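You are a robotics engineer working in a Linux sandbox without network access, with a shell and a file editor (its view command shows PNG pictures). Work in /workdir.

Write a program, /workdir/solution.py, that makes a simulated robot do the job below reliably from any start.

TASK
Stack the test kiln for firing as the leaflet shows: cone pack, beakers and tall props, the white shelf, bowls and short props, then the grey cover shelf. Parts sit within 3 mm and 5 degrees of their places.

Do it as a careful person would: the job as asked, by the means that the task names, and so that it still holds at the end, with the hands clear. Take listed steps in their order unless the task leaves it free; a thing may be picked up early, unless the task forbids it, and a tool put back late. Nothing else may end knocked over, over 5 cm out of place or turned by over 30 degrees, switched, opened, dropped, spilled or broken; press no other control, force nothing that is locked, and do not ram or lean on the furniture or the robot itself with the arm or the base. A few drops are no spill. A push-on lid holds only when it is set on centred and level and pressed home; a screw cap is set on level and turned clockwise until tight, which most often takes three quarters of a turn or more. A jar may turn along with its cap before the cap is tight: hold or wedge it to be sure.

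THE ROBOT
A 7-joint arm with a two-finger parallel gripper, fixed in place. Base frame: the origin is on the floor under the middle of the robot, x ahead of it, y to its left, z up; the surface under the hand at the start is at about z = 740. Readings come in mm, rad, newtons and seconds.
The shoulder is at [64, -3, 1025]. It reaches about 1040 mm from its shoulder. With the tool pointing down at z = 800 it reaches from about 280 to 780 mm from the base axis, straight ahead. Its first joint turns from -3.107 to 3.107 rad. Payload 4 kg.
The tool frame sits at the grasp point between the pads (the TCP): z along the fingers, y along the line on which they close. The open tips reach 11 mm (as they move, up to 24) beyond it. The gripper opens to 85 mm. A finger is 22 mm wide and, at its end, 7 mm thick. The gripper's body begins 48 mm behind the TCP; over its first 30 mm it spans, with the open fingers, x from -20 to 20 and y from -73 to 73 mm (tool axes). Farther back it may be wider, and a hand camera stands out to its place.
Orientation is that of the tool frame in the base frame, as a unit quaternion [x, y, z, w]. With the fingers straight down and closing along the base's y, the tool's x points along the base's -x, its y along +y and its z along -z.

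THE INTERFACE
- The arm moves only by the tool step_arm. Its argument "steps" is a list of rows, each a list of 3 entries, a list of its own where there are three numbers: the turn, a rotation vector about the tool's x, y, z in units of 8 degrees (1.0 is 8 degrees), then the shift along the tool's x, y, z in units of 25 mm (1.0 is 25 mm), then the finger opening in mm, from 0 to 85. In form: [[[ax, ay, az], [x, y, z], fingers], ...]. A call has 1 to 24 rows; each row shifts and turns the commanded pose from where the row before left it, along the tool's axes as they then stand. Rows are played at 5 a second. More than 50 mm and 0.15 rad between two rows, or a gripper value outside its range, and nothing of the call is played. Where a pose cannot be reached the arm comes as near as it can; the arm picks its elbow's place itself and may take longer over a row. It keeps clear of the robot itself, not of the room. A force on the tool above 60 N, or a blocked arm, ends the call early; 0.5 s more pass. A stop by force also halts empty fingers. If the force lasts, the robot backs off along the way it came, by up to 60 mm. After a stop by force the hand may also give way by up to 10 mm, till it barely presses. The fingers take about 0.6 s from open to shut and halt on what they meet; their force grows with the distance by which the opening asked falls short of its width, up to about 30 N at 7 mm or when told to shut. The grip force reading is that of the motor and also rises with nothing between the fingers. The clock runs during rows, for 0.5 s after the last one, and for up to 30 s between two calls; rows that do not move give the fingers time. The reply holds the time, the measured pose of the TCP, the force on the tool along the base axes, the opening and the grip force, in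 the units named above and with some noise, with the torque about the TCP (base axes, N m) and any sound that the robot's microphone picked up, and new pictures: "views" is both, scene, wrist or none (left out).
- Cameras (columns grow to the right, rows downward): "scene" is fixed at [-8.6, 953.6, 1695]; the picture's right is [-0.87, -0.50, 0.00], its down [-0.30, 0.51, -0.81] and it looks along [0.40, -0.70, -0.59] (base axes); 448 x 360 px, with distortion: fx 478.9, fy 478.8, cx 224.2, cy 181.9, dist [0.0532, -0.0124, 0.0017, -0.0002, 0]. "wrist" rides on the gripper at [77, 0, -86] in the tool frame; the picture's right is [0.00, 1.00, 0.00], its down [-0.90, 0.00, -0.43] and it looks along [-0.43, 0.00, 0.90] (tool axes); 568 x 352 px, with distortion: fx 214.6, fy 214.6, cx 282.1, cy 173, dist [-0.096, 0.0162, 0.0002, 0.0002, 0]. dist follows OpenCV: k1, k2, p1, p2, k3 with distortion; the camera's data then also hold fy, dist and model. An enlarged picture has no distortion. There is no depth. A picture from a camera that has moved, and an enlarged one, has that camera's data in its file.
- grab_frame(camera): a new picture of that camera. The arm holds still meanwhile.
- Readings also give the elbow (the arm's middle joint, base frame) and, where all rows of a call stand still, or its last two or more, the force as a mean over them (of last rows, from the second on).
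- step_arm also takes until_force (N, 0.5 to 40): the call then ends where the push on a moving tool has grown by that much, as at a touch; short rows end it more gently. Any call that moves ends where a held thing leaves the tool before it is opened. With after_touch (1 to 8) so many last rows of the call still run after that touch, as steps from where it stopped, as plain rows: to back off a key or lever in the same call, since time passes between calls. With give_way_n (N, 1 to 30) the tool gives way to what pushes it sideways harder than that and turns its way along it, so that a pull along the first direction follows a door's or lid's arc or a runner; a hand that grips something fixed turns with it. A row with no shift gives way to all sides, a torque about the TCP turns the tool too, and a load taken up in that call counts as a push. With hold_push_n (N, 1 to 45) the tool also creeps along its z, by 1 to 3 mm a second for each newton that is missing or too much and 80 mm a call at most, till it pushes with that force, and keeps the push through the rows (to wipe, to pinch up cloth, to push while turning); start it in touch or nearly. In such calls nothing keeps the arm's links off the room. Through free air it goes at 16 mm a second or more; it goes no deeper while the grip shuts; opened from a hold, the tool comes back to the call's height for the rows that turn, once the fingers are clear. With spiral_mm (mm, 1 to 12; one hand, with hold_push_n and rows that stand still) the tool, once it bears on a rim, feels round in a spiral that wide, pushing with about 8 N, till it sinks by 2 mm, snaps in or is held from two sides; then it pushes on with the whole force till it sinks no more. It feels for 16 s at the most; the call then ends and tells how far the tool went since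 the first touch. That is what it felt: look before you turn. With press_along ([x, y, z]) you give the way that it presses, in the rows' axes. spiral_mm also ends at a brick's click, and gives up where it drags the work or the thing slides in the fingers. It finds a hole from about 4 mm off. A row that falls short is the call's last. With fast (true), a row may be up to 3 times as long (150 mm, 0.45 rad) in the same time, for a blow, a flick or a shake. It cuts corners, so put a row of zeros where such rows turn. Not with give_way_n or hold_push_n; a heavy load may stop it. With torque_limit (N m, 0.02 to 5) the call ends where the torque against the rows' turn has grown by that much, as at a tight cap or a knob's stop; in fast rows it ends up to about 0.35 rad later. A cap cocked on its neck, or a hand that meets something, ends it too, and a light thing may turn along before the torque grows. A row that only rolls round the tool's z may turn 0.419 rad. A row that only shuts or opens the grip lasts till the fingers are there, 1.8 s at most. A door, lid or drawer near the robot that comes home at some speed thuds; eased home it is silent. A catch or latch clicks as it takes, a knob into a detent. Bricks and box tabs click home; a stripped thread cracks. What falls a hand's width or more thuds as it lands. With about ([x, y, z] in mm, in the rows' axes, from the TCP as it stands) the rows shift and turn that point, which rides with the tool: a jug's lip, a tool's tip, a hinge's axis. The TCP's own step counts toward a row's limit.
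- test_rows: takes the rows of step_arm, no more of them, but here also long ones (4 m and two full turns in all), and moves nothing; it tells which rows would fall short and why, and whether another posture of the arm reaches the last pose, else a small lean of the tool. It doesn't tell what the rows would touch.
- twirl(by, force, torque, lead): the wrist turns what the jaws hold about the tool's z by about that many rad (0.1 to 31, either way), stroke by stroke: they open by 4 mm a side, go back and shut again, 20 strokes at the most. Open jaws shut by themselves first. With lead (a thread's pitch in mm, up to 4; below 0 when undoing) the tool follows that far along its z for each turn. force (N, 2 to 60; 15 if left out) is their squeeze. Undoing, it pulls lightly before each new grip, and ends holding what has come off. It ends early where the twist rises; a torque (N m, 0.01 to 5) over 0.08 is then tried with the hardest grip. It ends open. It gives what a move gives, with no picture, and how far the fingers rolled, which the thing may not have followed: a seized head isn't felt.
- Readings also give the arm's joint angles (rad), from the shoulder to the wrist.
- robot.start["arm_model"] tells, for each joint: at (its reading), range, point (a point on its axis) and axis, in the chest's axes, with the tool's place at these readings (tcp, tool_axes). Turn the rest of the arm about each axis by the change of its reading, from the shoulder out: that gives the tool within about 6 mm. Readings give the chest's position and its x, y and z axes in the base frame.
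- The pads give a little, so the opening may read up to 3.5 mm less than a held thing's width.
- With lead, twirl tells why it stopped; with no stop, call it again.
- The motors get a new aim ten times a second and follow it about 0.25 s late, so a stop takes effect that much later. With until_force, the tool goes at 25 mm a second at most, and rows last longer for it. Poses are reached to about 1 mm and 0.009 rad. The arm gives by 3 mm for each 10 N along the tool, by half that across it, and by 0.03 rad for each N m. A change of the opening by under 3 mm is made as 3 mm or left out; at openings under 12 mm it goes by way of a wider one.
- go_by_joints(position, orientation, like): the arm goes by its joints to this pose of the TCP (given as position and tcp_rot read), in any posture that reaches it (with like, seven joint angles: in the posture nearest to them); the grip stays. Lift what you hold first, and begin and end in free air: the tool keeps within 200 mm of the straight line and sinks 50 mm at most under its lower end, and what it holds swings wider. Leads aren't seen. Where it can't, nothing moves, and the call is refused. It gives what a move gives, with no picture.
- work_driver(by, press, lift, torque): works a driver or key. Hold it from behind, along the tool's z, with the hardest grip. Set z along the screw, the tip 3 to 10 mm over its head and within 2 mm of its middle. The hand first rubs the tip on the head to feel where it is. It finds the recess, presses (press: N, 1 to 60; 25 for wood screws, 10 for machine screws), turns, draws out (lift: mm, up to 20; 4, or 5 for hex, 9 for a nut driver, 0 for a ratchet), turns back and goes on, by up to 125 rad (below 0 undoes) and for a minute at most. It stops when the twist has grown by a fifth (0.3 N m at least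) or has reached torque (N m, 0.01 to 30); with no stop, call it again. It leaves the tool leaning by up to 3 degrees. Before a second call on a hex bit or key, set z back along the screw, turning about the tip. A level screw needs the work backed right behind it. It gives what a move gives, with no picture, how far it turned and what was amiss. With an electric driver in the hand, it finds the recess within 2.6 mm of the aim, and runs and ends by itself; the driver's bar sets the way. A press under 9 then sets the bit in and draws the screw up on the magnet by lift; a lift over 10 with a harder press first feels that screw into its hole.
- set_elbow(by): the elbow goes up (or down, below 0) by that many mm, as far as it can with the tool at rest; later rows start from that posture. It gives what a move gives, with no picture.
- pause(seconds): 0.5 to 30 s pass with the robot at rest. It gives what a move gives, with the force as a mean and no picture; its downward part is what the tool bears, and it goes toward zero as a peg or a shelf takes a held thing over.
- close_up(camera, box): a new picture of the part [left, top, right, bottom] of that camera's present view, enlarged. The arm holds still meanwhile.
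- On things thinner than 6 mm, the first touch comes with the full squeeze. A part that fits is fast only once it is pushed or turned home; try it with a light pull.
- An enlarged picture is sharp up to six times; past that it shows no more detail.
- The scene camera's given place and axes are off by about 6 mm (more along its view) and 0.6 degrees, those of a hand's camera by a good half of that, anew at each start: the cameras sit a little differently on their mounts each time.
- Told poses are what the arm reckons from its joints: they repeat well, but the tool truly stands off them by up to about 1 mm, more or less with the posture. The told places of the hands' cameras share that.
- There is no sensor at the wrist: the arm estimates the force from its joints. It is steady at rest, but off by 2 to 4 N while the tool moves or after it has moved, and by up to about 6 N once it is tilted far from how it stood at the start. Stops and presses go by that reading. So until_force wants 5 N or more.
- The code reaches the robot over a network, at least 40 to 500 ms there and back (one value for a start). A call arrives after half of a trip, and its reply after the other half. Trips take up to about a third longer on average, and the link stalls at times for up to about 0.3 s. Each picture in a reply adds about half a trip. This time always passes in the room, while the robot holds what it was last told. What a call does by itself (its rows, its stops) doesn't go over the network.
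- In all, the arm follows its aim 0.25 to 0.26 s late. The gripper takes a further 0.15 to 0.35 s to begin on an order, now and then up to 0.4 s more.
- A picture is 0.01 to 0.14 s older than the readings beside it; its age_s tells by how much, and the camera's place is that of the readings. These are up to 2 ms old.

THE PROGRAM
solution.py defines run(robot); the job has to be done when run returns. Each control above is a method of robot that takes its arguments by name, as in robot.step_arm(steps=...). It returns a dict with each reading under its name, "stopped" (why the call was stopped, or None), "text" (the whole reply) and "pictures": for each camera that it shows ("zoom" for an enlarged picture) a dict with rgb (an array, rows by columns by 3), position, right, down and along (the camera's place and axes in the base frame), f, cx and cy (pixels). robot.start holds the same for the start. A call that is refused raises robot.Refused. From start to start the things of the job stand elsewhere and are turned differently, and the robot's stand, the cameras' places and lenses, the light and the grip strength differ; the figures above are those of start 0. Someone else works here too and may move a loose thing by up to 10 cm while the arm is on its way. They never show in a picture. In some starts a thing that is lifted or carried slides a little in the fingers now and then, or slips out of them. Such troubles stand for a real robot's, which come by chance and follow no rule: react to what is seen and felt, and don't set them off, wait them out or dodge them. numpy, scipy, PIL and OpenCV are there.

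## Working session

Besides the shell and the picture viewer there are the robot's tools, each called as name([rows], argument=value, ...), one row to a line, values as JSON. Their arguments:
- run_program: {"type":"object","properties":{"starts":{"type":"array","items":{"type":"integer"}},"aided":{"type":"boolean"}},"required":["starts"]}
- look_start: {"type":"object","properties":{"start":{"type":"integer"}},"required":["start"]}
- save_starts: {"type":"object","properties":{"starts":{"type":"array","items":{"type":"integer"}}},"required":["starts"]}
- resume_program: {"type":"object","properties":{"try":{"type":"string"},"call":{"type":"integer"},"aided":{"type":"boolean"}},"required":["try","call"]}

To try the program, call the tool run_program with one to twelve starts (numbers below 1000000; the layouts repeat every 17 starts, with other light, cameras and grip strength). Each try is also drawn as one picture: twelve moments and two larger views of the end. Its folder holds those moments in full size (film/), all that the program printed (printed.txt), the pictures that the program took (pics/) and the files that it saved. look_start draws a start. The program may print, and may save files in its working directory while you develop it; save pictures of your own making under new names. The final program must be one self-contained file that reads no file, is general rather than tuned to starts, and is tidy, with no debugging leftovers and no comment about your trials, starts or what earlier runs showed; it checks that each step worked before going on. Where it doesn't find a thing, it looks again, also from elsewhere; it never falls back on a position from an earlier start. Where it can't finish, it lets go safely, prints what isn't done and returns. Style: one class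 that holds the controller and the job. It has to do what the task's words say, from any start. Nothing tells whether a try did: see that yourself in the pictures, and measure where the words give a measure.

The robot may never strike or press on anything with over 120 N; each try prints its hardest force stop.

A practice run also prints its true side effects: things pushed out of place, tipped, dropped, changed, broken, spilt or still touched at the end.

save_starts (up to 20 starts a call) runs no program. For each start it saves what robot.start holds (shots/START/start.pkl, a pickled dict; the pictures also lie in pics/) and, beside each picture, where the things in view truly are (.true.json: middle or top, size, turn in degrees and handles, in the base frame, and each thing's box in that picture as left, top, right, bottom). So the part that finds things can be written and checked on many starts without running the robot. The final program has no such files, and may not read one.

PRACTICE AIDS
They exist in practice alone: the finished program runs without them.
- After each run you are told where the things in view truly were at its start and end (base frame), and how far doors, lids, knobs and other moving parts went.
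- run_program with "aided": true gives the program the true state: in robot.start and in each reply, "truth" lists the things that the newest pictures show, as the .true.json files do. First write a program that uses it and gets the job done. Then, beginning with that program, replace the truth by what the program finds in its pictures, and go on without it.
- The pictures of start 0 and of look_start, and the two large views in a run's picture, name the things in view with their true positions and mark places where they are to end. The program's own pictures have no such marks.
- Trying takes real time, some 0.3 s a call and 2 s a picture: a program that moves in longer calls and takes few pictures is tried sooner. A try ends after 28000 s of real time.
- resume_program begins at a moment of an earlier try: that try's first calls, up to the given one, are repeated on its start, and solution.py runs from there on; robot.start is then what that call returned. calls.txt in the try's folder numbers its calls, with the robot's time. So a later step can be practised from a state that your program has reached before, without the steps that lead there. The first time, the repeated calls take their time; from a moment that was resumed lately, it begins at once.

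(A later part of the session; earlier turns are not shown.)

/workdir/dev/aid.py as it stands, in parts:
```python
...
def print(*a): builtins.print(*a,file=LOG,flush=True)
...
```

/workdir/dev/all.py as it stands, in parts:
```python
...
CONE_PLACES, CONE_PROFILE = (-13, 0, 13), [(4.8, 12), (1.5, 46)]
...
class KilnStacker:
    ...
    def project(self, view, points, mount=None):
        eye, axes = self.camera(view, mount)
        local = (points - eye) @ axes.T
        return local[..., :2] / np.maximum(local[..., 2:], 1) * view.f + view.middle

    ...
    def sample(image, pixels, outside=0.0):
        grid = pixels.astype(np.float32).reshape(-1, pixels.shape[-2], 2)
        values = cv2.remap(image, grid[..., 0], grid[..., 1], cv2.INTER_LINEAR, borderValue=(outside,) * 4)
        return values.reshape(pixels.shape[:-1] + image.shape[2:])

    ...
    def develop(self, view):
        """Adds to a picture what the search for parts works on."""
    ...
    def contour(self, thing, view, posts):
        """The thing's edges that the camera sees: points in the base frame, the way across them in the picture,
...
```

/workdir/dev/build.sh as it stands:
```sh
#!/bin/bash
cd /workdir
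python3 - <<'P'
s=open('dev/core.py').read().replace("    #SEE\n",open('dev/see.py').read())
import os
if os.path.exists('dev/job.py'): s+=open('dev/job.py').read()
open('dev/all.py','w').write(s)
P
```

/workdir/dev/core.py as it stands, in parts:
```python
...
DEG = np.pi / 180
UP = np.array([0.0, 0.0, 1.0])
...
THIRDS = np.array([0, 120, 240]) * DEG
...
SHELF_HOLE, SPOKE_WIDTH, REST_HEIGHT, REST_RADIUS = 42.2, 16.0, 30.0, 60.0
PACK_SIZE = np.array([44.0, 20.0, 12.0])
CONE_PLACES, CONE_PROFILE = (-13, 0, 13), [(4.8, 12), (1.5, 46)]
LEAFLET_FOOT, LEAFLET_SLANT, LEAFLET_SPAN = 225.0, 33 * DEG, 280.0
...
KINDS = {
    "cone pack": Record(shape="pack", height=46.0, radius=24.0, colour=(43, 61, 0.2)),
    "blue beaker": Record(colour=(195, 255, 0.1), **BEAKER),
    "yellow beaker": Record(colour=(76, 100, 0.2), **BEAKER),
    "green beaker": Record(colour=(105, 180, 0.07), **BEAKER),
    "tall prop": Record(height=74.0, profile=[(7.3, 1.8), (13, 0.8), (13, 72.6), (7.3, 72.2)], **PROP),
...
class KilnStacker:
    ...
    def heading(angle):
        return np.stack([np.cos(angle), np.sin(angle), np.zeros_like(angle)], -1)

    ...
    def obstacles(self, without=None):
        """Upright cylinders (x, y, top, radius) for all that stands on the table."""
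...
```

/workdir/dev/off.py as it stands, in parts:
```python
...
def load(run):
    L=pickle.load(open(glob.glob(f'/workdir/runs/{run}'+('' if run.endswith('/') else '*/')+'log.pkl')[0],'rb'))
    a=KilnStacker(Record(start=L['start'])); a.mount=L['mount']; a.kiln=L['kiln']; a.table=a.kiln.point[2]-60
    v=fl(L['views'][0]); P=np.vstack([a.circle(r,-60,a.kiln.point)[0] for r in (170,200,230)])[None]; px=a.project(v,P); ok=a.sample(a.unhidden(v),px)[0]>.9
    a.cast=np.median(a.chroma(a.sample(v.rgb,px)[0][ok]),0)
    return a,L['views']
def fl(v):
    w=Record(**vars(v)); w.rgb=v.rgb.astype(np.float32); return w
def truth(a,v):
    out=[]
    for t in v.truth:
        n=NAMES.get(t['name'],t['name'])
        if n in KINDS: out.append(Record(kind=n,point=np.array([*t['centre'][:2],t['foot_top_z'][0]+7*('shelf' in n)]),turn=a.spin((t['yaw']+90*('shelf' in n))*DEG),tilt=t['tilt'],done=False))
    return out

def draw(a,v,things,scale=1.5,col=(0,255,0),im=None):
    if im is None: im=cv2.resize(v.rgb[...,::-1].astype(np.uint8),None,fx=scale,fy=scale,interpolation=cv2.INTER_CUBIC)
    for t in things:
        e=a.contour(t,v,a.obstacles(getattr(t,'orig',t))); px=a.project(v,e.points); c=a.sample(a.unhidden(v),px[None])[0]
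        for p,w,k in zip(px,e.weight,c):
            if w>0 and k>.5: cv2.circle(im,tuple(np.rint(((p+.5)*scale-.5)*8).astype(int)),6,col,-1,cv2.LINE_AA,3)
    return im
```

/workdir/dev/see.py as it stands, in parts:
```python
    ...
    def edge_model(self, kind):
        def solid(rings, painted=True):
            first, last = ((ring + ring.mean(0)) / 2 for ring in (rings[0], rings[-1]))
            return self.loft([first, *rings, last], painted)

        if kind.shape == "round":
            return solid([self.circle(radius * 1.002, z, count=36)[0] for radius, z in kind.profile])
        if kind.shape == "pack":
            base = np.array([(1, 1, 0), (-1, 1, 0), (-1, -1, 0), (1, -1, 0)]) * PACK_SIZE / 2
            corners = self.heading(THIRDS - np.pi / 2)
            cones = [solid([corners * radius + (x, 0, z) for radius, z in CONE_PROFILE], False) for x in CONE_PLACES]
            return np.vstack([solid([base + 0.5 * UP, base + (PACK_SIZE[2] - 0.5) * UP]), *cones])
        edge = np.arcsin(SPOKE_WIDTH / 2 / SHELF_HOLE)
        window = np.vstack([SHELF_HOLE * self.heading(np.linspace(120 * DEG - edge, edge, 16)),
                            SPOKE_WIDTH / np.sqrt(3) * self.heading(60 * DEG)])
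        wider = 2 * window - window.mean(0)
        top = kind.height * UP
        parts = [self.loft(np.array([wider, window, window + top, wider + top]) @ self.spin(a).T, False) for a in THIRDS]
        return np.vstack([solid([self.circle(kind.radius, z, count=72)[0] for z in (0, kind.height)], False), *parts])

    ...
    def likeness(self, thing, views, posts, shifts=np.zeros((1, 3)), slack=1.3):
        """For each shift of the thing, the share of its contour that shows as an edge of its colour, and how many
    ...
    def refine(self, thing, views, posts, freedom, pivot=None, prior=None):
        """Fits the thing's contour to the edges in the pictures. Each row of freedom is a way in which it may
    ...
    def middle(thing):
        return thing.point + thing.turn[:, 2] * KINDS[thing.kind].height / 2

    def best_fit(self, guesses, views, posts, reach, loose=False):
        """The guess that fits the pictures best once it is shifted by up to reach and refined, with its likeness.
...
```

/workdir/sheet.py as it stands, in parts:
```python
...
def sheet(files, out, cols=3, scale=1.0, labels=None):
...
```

View /workdir/runs/014_start0/film.png

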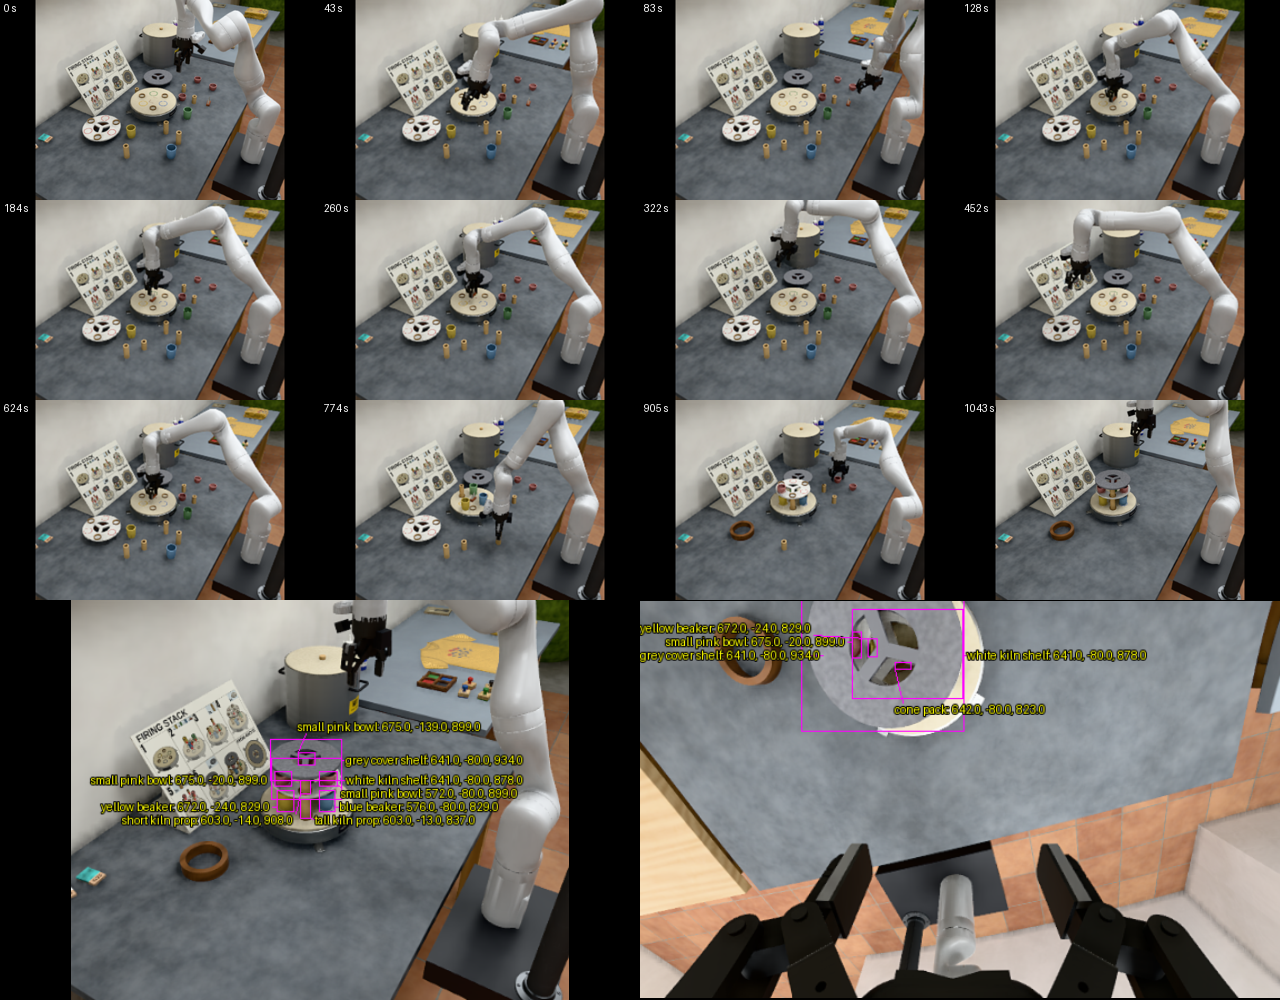

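```bash
cd /workdir; grep -v "admit False" runs/014_start0/log.txt | cut -c1-200 | sed -n 14,75p
```

```text
  30 admit True bowl [ 535.8 -465.7  740.1] tilt 0 yaw 0 like 0.94/2.8
  30 admit True bowl [ 534.9 -238.1  740.1] tilt 0 yaw 0 like 0.93/2.9
30 t=50.6 CARRY short prop [ 794.6 -142.9  740.1] tilt 0 yaw 0 -> [513.1 211.2 740.1] tilt 0
  33 update approach short prop like 0.95 moved [-0.6 -0.4  0. ] turned [0. 0. 0.] | fit-true [-1.   0.7  0.1] tilt 0 yaw -11.0
  35 shut w=25.6 hand [-20.3  -0.4   9.7] F=[-1.2, 0.2, 3.8]
  38 held measure_held short prop like 0.88 moved [-0.2  0.4 -0.1] turned [ 0.2 -0.   0. ] | fit-true [-1.   0.  -0.4] tilt 0 yaw 39.0
  39 down off [ 0.1 -0.6 -0.1] F=[0.1, -0.5, 2.0] hand [30.  -0.3 10.1] J3=-0.124
  42 update carry short prop like 0.95 moved [0.2 0.  0. ] turned [0. 0. 0.] | fit-true [-0.7  0.2  0.1] tilt 0 yaw 38.0
  46 update inspect cone pack like 0.90 moved [-1.1 -0.3  0. ] turned [0.  0.  2.4] | fit-true [-1.3  0.2  0.1] tilt 0 yaw 100.0
46 t=82.7 CARRY cone pack [ 379.7 -276.8  740.1] tilt 0 yaw 100 -> [638.9 -79.6 800.1] tilt 0
  49 update approach cone pack like 0.91 moved [-0.3  0.6  0. ] turned [ 0.   0.  -0.2] | fit-true [-1.6  0.8  0.1] tilt 0 yaw 100.0
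  51 shut w=19.8 hand [-80.   -0.   -0.4] F=[-0.8, 0.4, -0.2]
  55 held measure_held cone pack like 0.86 moved [-1.1  0.1 -0.3] turned [ 1.3  0.2 -0.9] | fit-true [-0.9 -1.  -0.4] tilt 1 yaw -90.0
  56 down off [ 0.7  0.3 -0.6] F=[-1.7, 0.8, 1.7] hand [91.  -0.2 -1.3] J3=-0.4
  59 update carry cone pack like 0.85 moved [1.1 1.9 0. ] turned [0. 0. 0.] | fit-true [-0.9  0.3  0.1] tilt 0 yaw -89.0
  63 update inspect cone pack like 0.90 moved [-0.2  0.1  0. ] turned [0.  0.  0.5] | fit-true [-1.2  0.3  0.1] tilt 0 yaw -89.0
63 t=113.8 CARRY cone pack [639.8 -77.7 800.1] tilt 0 yaw -89 -> [638.9 -79.6 800.1] tilt 0
  66 update approach cone pack like 0.71 moved [-0.8 -0.2  0. ] turned [0.  0.  0.3] | fit-true [-2.   0.2  0.1] tilt 0 yaw -89.0
  68 shut w=44.2 hand [ 1.  0. -0.] F=[-0.1, 0.9, 1.7]
  71 held measure_held cone pack like 0.67 moved [-0.3  0.1  0.4] turned [ 0.   0.4 -0. ] | fit-true [-1.6  0.3  0.4] tilt 0 yaw -90.0
  74 down off [ 0.6 -0.   0.5] F=[-0.2, 0.1, 5.9] hand [-0.  -0.1  0.7] J3=-0.026
  77 update carry cone pack like 0.66 moved [4.1 0.2 0. ] turned [ 0.  0. -0.] | fit-true [2.1 0.6 0.1] tilt 0 yaw -90.0
  81 update inspect cone pack like 0.91 moved [-2.6  0.   0. ] turned [0.  0.  0.3] | fit-true [-0.6  0.6  0.1] tilt 0 yaw -90.0
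81 t=139.3 CARRY cone pack [640.4 -79.4 800.1] tilt 0 yaw -90 -> [638.9 -79.6 800.1] tilt 0
  84 update approach cone pack like 0.72 moved [-1.  -0.1  0. ] turned [ 0.   0.  -0.1] | fit-true [-1.6  0.5  0.1] tilt 0 yaw -90.0
  86 shut w=44.2 hand [0.3 0.1 0. ] F=[-1.0, -0.7, 0.9]
  89 held measure_held cone pack like 0.68 moved [-0.6  0.1 -0.1] turned [-0.1  1.7  0. ] | fit-true [-2.4  0.6  0.2] tilt 0 yaw -90.0
  91 down off [-0.2  0.9  0.2] F=[-2.8, 0.7, 1.5] hand [0.  0.2 1.5] J3=-0.026
  94 update carry cone pack like 0.56 moved [7.2 0.7 0. ] turned [  0.   0. 178.] | fit-true [5.1 0.1 0.1] tilt 0 yaw -90.0
  106 update survey white shelf like 0.96 moved [0.2 0.2 0. ] turned [0.  0.  0.6] | fit-true [-0.5  0.   0.6] tilt 0 yaw -95.0
  106 update survey grey shelf like 0.96 moved [0.2 0.2 0. ] turned [0.  0.  0.4] | fit-true [-0.4  1.3  0.1] tilt 0 yaw -90.0
  106 update survey blue beaker like 0.91 moved [ 0.2 -0.   0. ] turned [0. 0. 0.] | fit-true [0.3 0.9 0.1] tilt 0 yaw -5.0
  106 update survey yellow beaker like 0.92 moved [-0.   0.5  0. ] turned [0. 0. 0.] | fit-true [-0.6  1.1  0.1] tilt 0 yaw 167.0
  106 update survey green beaker like 0.92 moved [-0.2 -0.4  0. ] turned [0. 0. 0.] | fit-true [-0.7  0.7  0.1] tilt 0 yaw 58.0
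  106 update survey tall prop like 0.98 moved [-0.   0.4  0. ] turned [0. 0. 0.] | fit-true [-0.4  1.7  0.1] tilt 0 yaw 29.0
  106 update survey short prop like 0.99 moved [0.3 1.5 0. ] turned [0. 0. 0.] | fit-true [-0.4  1.7  0.1] tilt 0 yaw 38.0
  106 update survey tall prop like 0.98 moved [-0.3  0.5  0. ] turned [0. 0. 0.] | fit-true [-1.1  1.6  0.1] tilt 0 yaw 32.0
  106 update survey short prop like 0.99 moved [-0.3  0.1  0. ] turned [0. 0. 0.] | fit-true [-0.7  0.4  0.1] tilt 0 yaw 52.0
  106 update survey tall prop like 0.99 moved [-0.1  0.4  0. ] turned [0. 0. 0.] | fit-true [-0.3  1.3  0.1] tilt 0 yaw -116.0
  106 update survey short prop like 0.99 moved [0.1 0.1 0. ] turned [0. 0. 0.] | fit-true [-1.   0.9  0.1] tilt 0 yaw 157.0
  106 update survey bowl like 0.94 moved [0.3 0.1 0. ] turned [0. 0. 0.] | fit-true [-0.   1.9  0.1] tilt 0 yaw 83.0
  106 update survey bowl like 0.94 moved [-0.1 -0.1  0. ] turned [0. 0. 0.] | fit-true [0.7 1.2 0.1] tilt 0 yaw -162.0
  106 update survey bowl like 0.94 moved [-0.3  1.1  0. ] turned [0. 0. 0.] | fit-true [0.6 2.1 0.1] tilt 0 yaw 86.0
  106 admit True cone pack [641.2 -77.2 800.1] tilt 0 yaw 91 like 0.79/3.0
  110 update inspect cone pack like 0.91 moved [-1.  -1.6  0. ] turned [  0.    0.  179.2] | fit-true [-0.8  0.2  0.1] tilt 0 yaw -90.0
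110 t=182.2 CARRY cone pack [640.2 -78.8 800.1] tilt 0 yaw -90 -> [638.9 -79.6 800.1] tilt 0
  113 update approach cone pack like 0.72 moved [-1.   0.1  0. ] turned [ 0.   0.  -0.1] | fit-true [-1.8  0.2  0.1] tilt 0 yaw -90.0
  116 shut w=44.2 hand [-0.   0.  -0.2] F=[-1.3, 1.4, 0.2]
  119 held measure_held cone pack like 0.66 moved [-0.5  0.3  0.3] turned [0.  1.7 0.1] | fit-true [-2.3 -0.   0.4] tilt 0 yaw -90.0
  121 down off [0.3 0.  0.7] F=[-1.5, -0.6, 3.7] hand [-0.  -0.2  1.8] J3=-0.325
  124 update carry cone pack like 0.58 moved [6.5 0.5 0. ] turned [  -0.    -0.  -179.8] | fit-true [4.4 0.9 0.1] tilt 0 yaw -90.0
  136 update survey white shelf like 0.96 moved [-0.2  0.3  0. ] turned [0.  0.  0.3] | fit-true [-0.9  0.1  0.6] tilt 0 yaw -95.0
  136 update survey grey shelf like 0.96 moved [-0.1  0.2  0. ] turned [0.  0.  0.3] | fit-true [-0.7  1.3  0.1] tilt 0 yaw -90.0
  136 update survey blue beaker like 0.92 moved [ 0.1 -0.   0. ] turned [0. 0. 0.] | fit-true [0.2 0.9 0.1] tilt 0 yaw -5.0
  136 update survey yellow beaker like 0.93 moved [-0.2  0.3  0. ] turned [0. 0. 0.] | fit-true [-0.8  0.9  0.1] tilt 0 yaw 167.0
  136 update survey green beaker like 0.92 moved [-0.2  0.2  0. ] turned [0. 0. 0.] | fit-true [-0.7  1.3  0.1] tilt 0 yaw 58.0
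  136 update survey tall prop like 0.98 moved [-0.3  0.3  0. ] turned [0. 0. 0.] | fit-true [-0.6  1.7  0.1] tilt 0 yaw 29.0
  136 update survey short prop like 0.98 moved [0.2 1.2 0. ] turned [0. 0. 0.] | fit-true [-0.5  1.4  0.1] tilt 0 yaw 38.0
  136 update survey tall prop like 0.98 moved [-0.2  0.2  0. ] turned [0. 0. 0.] | fit-true [-1.1  1.4  0.1] tilt 0 yaw 32.0
  136 update survey short prop like 0.99 moved [-0.3 -0.1  0. ] turned [0. 0. 0.] | fit-true [-0.7  0.2  0.1] tilt 0 yaw 52.0
  136 update survey tall prop like 0.99 moved [-0.3  0.2  0. ] turned [0. 0. 0.] | fit-true [-0.5  1.   0.1] tilt 0 yaw -116.0
  136 update survey short prop like 0.99 moved [-0.2  0.1  0. ] turned [0. 0. 0.] | fit-true [-1.2  0.9  0.1] tilt 0 yaw 157.0
```

```bash
cd /workdir; cat sheet.py; cat > dev/d1.py <<'E'
exec(open('/workdir/dev/off.py').read())
a,V=load('014_start0/')
ims=[];lab=[]
for v in V:
    if v.n in (49,55,59,66,71,77,94,63):
        w=a.develop(fl(v)); T=[t for t in truth(a,v) if t.kind=='cone pack']
        t=T[0]; t.point=t.point+[-1.1,0.4,0]
        ims.append(draw(a,w,[t],scale=1.0)); lab.append(f'{v.n} {v.tag}'); print(v.n,v.rgb.shape,t.point)
sheet(ims,'/workdir/v/a.png',3,1.0,lab)
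E
python3 dev/d1.py
```

```text
import sys, cv2, numpy as np
def sheet(files, out, cols=3, scale=1.0, labels=None):
    ims=[cv2.imread(f) if isinstance(f,str) else f for f in files]
    ims=[cv2.resize(i,None,fx=scale,fy=scale,interpolation=cv2.INTER_CUBIC) for i in ims]
    h=max(i.shape[0] for i in ims); w=max(i.shape[1] for i in ims)
    rows=(len(ims)+cols-1)//cols
    S=np.zeros((rows*h,cols*w,3),np.uint8)
    for k,i in enumerate(ims):
        r,c=divmod(k,cols); S[r*h:r*h+i.shape[0],c*w:c*w+i.shape[1]]=i
        lab=labels[k] if labels else (files[k][-28:] if isinstance(files[k],str) else str(k))
        cv2.putText(S,lab,(c*w+3,r*h+12),0,0.4,(0,255,255),1)
    cv2.imwrite(out,S)
if __name__=='__main__':
    sheet(sys.argv[4:],sys.argv[1],int(sys.argv[2]),float(sys.argv[3]))
49 (351, 568, 3) [ 379.9 -276.6  740. ]
55 (351, 568, 3) [636.9 -78.6 830. ]
59 (351, 568, 3) [639.9 -77.6 800. ]
63 (351, 568, 3) [639.9 -77.6 800. ]
66 (351, 568, 3) [639.9 -77.6 800. ]
71 (351, 568, 3) [638.9 -79.6 830. ]
77 (351, 568, 3) [639.9 -79.6 800. ]
94 (351, 568, 3) [639.9 -78.6 800. ]
```

View /workdir/v/a.png

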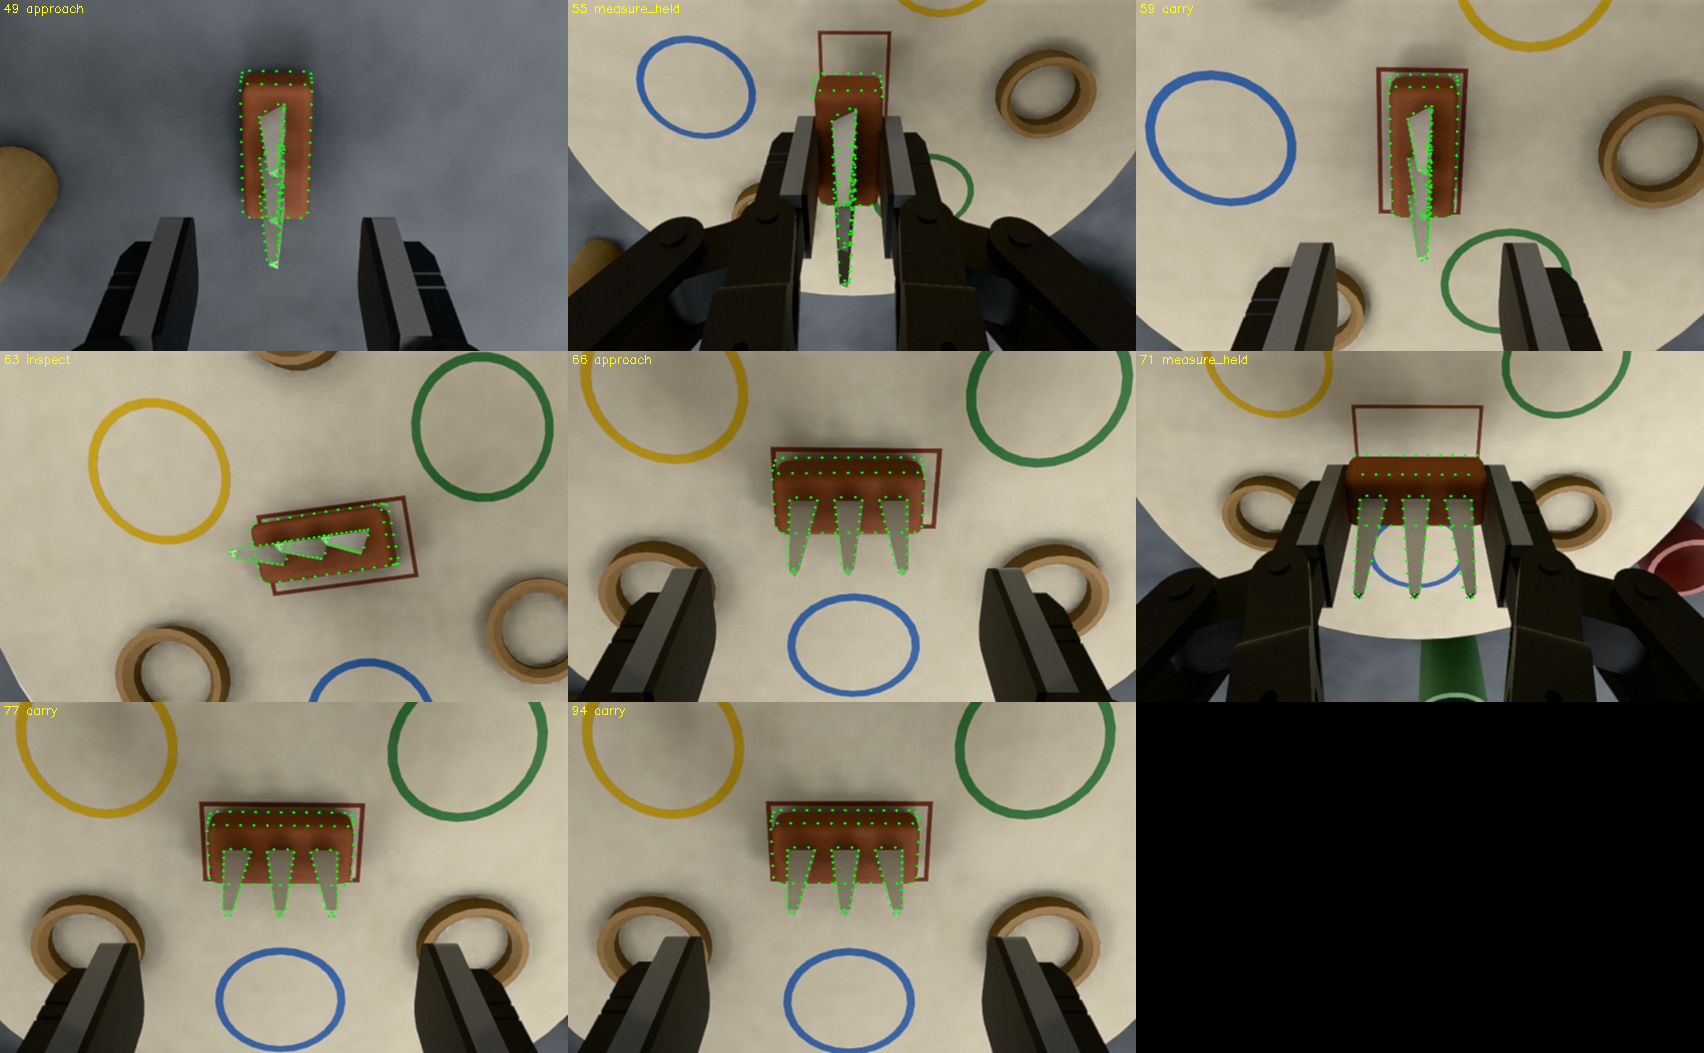

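```bash
cd /workdir; python3 - <<'E'
s=open('dev/see.py').read()
old=s[s.index("            base = np.array([(1, 1, 0)"):s.index("            corners = self.heading(THIRDS - np.pi / 2)")]
new='''            bearings = (np.arange(4)[:, None] * 90 + [0, 30, 60, 90]).ravel() * DEG
            core = np.repeat([(1, 1, 0), (-1, 1, 0), (-1, -1, 0), (1, -1, 0)], 4, axis=0) * (PACK_SIZE / 2 - PACK_EDGE)
            base = [core + PACK_EDGE * np.cos(a) * self.heading(bearings)
                    + (PACK_SIZE[2] / 2 + np.sign(a) * (PACK_SIZE[2] / 2 - PACK_EDGE) + PACK_EDGE * np.sin(a)) * UP
                    for a in np.array([-75, -45, -15, 15, 45, 75]) * DEG]
            base = [base[0] * [0.01, 0.01, 1], *base, base[-1] * [0.01, 0.01, 1]]
'''
s=s.replace(old,new).replace("solid([base + 0.5 * UP, base + (PACK_SIZE[2] - 0.5) * UP])","solid(base)")
open('dev/see.py','w').write(s)
s=open('dev/core.py').read()
s=s.replace("PACK_SIZE = np.array([44.0, 20.0, 12.0])","PACK_SIZE, PACK_EDGE = np.array([44.0, 20.0, 12.0]), 3.0")
open('dev/core.py','w').write(s)
E
dev/build.sh
cat > dev/d2.py <<'E'
exec(open('/workdir/dev/off.py').read())
D=[]
for run,off in (('014_start0/',[-1.1,0.4,0]),('014_start1/',[0.1,1.4,0])):
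    a,V=load(run); n=0
    for v in V:
        T=[t for t in truth(a,v) if t.kind=='cone pack']
        if v.tag in('approach','carry','inspect') and T and v.n<130 and (run=='014_start0/' and v.n>42 or v.n<50):
            t=T[0]; t.point=t.point+off; D.append((a,a.develop(fl(v)),t))
print(len(D))
for PACK_EDGE in (1.0,2.0,3.0,4.0,5.0):
    out=[]
    for a,w,t in D:
        a.models['cone pack']=a.edge_model(KINDS['cone pack']); a.things=[]
        f=a.refine(t,[w],a.obstacles(),np.diag([4,4,0,0,0,.15]),a.middle(t))
        g=a.best_fit([t],[w],a.obstacles(),9)
        out.append((a.likeness(f,[w],a.obstacles(),slack=0.5)[0][0],a.likeness(f,[w],a.obstacles())[0][0],*(f.point-t.point)[:2],*(g.point-t.point)[:2]))
    out=np.array(out); print(PACK_EDGE,out.mean(0),out.std(0),abs(out).max(0))
E
python3 dev/d2.py
```

```text
22
1.0 [ 0.71  0.73 -0.05 -0.1  -0.87 -0.92] [0.23 0.24 0.4  0.38 2.6  2.58] [0.87 0.9  0.75 0.85 9.   9.  ]
2.0 [ 0.73  0.73 -0.02 -0.12 -0.69 -0.94] [0.24 0.24 0.34 0.37 2.75 2.57] [0.9  0.91 0.72 0.73 9.   9.  ]
3.0 [ 0.72  0.73  0.07 -0.13 -0.09 -0.93] [0.24 0.24 0.3  0.32 3.15 2.57] [0.91 0.91 0.77 0.62 9.   9.  ]
4.0 [ 0.7   0.74  0.17 -0.08  0.34 -0.88] [0.24 0.24 0.35 0.33 3.4  2.59] [0.87 0.91 1.13 0.85 9.   9.  ]
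5.0 [ 0.68  0.75  0.18 -0.08  0.29 -0.93] [0.23 0.25 0.47 0.47 3.42 2.61] [0.84 0.9  1.29 1.42 9.   9.  ]
```

```bash
cd /workdir; cat > dev/d2.py <<'E'
exec(open('/workdir/dev/off.py').read())
D=[]
for run,off in (('014_start0/',[-1.1,0.4,0]),('014_start1/',[0.1,1.4,0])):
    a,V=load(run); n=0
    for v in V:
        T=[t for t in truth(a,v) if t.kind=='cone pack']
        if v.tag in('approach','carry','inspect') and T and v.n<130 and (run=='014_start0/' and v.n>42 or v.n<50):
            t=T[0]; t.point=t.point+off; D.append((a,a.develop(fl(v)),t))
ims=[]
for PACK_EDGE in (3.0,):
    out=[]
    for a,w,t in D:
        a.models['cone pack']=a.edge_model(KINDS['cone pack']); a.things=[]
        f=a.refine(t,[w],a.obstacles(),np.diag([4,4,0,0,0,.15]),a.middle(t))
        g=a.best_fit([t],[w],a.obstacles(),9)
        print(w.n,w.tag,np.array([a.likeness(f,[w],a.obstacles(),slack=0.5)[0][0],a.likeness(f,[w],a.obstacles())[0][0],*(f.point-t.point)[:2],g.likeness,*(g.point-t.point)[:2]]))
        if w.n in (49,77,94,63): ims.append(draw(a,w,[g],2,(0,0,255),draw(a,w,[f],2))[100:600,300:850])
sheet(ims,'/workdir/v/a.png',2,1.0)
E
python3 dev/d2.py
```

```text
33 approach [ 0.  0.  0.  0.  0. -9. -9.]
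42 carry [ 0.  0.  0.  0.  0. -9. -9.]
44 inspect [ 0.85  0.76 -0.45 -0.56  0.76 -0.45 -0.56]
46 inspect [ 0.87  0.89 -0.   -0.1   0.89 -0.   -0.1 ]
49 approach [ 0.83  0.91 -0.45  0.14  0.91 -0.45  0.14]
59 carry [ 0.77  0.84  0.   -0.5   0.84  0.   -0.5 ]
61 inspect [ 0.84  0.88 -0.14 -0.62  0.88 -0.14 -0.62]
63 inspect [ 0.84  0.85 -0.29  0.12  0.85 -0.29  0.12]
66 approach [ 0.71  0.74 -0.24 -0.32  0.68  3.83 -0.07]
77 carry [ 0.66  0.68  0.44 -0.01  0.72  3.77  0.  ]
79 inspect [ 0.81  0.88  0.27 -0.46  0.88  0.27 -0.46]
81 inspect [0.84 0.85 0.55 0.59 0.85 0.55 0.59]
84 approach [0.72 0.73 0.22 0.04 0.73 3.64 0.04]
94 carry [ 0.65  0.67 -0.26 -0.34  0.67 -0.26 -0.34]
108 inspect [ 0.8   0.88  0.17 -0.53  0.88  0.17 -0.53]
110 inspect [0.83 0.84 0.33 0.11 0.84 0.33 0.11]
113 approach [ 0.72  0.73 -0.01 -0.23  0.68  3.62 -0.04]
124 carry [0.67 0.68 0.07 0.18 0.68 0.07 0.18]
32 inspect [ 0.88  0.76  0.15 -0.58  0.76  0.14 -0.59]
34 inspect [0.91 0.79 0.77 0.16 0.79 0.77 0.16]
37 approach [ 0.89  0.84  0.19 -0.25  0.84  0.19 -0.25]
48 carry [0.76 0.82 0.18 0.31 0.82 0.18 0.31]
```

View /workdir/v/a.png

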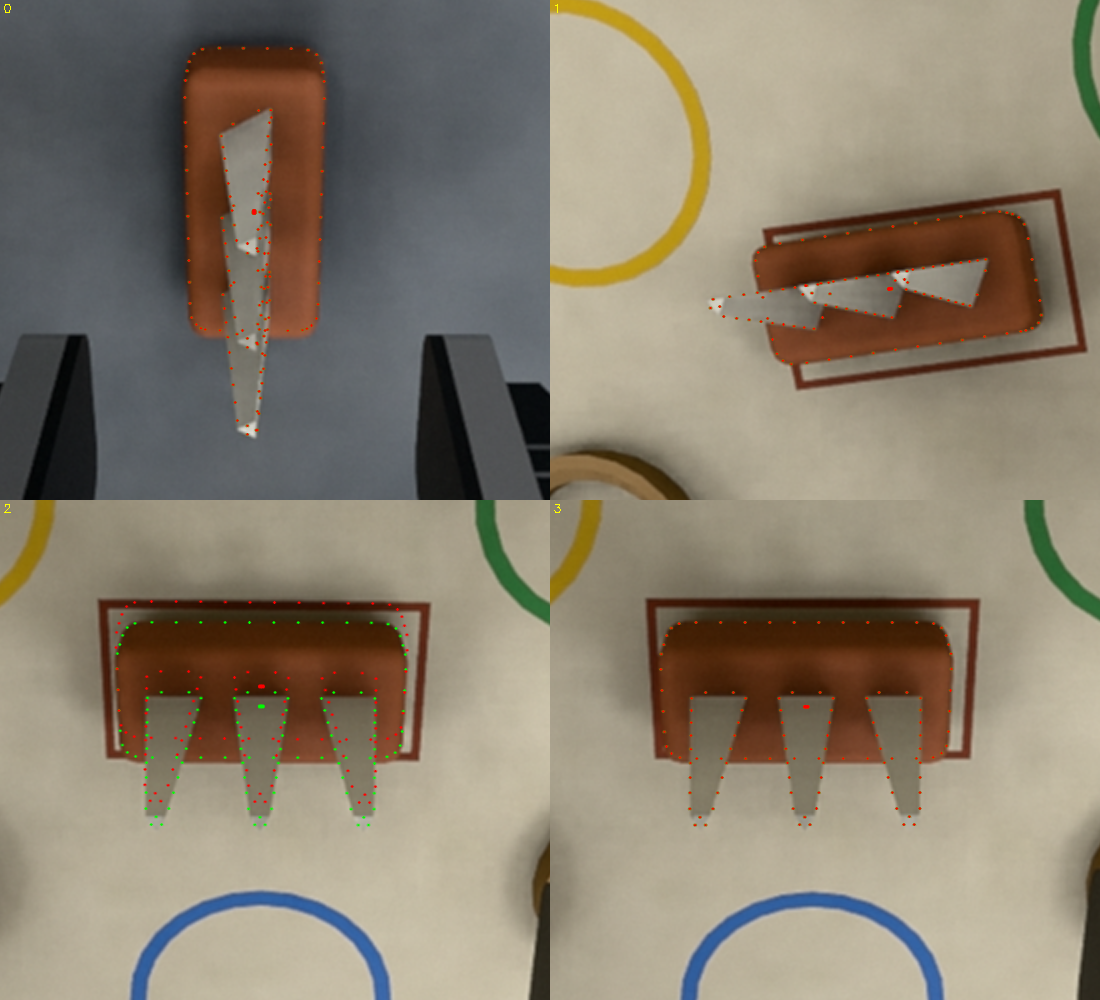

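```bash
cd /workdir; cat > dev/d3.py <<'E'
exec(open('/workdir/dev/off.py').read())
from scipy.optimize import minimize
D=[]
for run,off in (('014_start0/',[-1.1,0.4,0]),('014_start1/',[0.1,1.4,0])):
    a,V=load(run); n=0
    for v in V:
        T=[t for t in truth(a,v) if t.kind=='cone pack']
        if v.tag in('approach','carry','inspect') and T and (run=='014_start0/' and 100>v.n>42 or v.n<50 and run=='014_start1/'):
            t=T[0]; t.point=t.point+off; D.append([a,a.develop(fl(v)),t]); a.things=[]
def setm(x):
    global PACK_SIZE,PACK_EDGE,CONE_PROFILE,CONE_PLACES
    PACK_SIZE=np.array(x[:3]); PACK_EDGE=x[3]; CONE_PROFILE=[(x[4],x[2]),(x[5],x[6])]; CONE_PLACES=(-x[7],0,x[7])
    m=D[0][0].edge_model(KINDS['cone pack'])
    for d in D: d[0].models['cone pack']=m
def score(x):
    setm(x); s=0
    for a,w,t in D:
        e=a.contour(t,w,a.obstacles()[:1]*0); px=a.project(w,e.points)[None]
        c=np.linalg.norm(a.sample(w.tone,px+e.across)-a.sample(w.tone,px-e.across),axis=-1)[0]; wt=e.weight*a.sample(w.clear,px)[0]
        s+=(wt*np.sqrt(c)).sum()/wt.sum()
    return -s/len(D)
x=np.array([44,20,12.5,3,4.8,1.5,46,13.])
for it in range(3):
    setm(x)
    for d in D: d[2]=d[0].refine(d[2],[d[1]],d[0].obstacles(),np.diag([4,4,0,0,0,.15]),d[0].middle(d[2]))
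    for k in range(8):
        c=[(score(x+np.eye(8)[k]*s),s) for s in (-.6,-.4,-.2,0,.2,.4,.6)]; x=x+np.eye(8)[k]*min(c)[1]
    print(x,score(x))
for a,w,t in D:
    e=a.contour(t,w,a.obstacles()[:1]*0); 
    if w.n in (77,49):
        px=a.project(w,np.array([[0,10,6],[0,-10,6],[22,0,6],[-22,0,6],[7,7,12],[7,-7,12.]])@t.turn.T+t.point)[None]
        print(w.n,a.sample(w.hue,px),a.sample(w.saturation,px))
E
python3 dev/d3.py
```

```text
[44.2 20.2 13.1  3.2  5.   1.5 45.8 13. ] -0.6366689103718596
[44.2 20.2 13.3  3.2  5.   1.5 45.6 13. ] -0.6385626336351928
[44.  20.2 13.5  3.2  5.2  1.5 45.6 13. ] -0.6388634102919911
49 [[49.34 56.38 68.23 59.27 52.03 55.32]] [[0.74 1.07 0.17 1.34 0.93 1.08]]
77 [[66.51 69.65 54.42 57.14 55.59 52.04]] [[1.78 0.3  0.87 1.08 1.09 0.92]]
```

```bash
cd /workdir; python3 - <<'E'
s=open('dev/core.py').read()
s=s.replace("np.array([44.0, 20.0, 12.0]), 3.0","np.array([44.0, 20.0, 13.3]), 3.2").replace("[(4.8, 12), (1.5, 46)]","[(5.1, 13.3), (1.5, 45.8)]").replace("colour=(43, 61, 0.2)","colour=(43, 68, 0.2)")
open('dev/core.py','w').write(s)
E
dev/build.sh; cat > dev/d4.py <<'E'
exec(open('/workdir/dev/off.py').read())
a,V=load('014_start1/')
ims=[];lab=[]
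for v in V:
    if v.tag=='measure_held' and v.n in (206,211,194,105,145,227,133,69,42):
        w=a.develop(fl(v)); t=Record(kind=v.held.kind,point=v.tcp+v.turn@v.held.point,turn=v.turn@v.held.turn)
        ims.append(draw(a,w,[t],scale=1.0)); lab.append(f'{v.n} {v.tag}')
sheet(ims,'/workdir/v/a.png',3,1.0,lab)
E
python3 dev/d4.py
```

```text
(no output)
```

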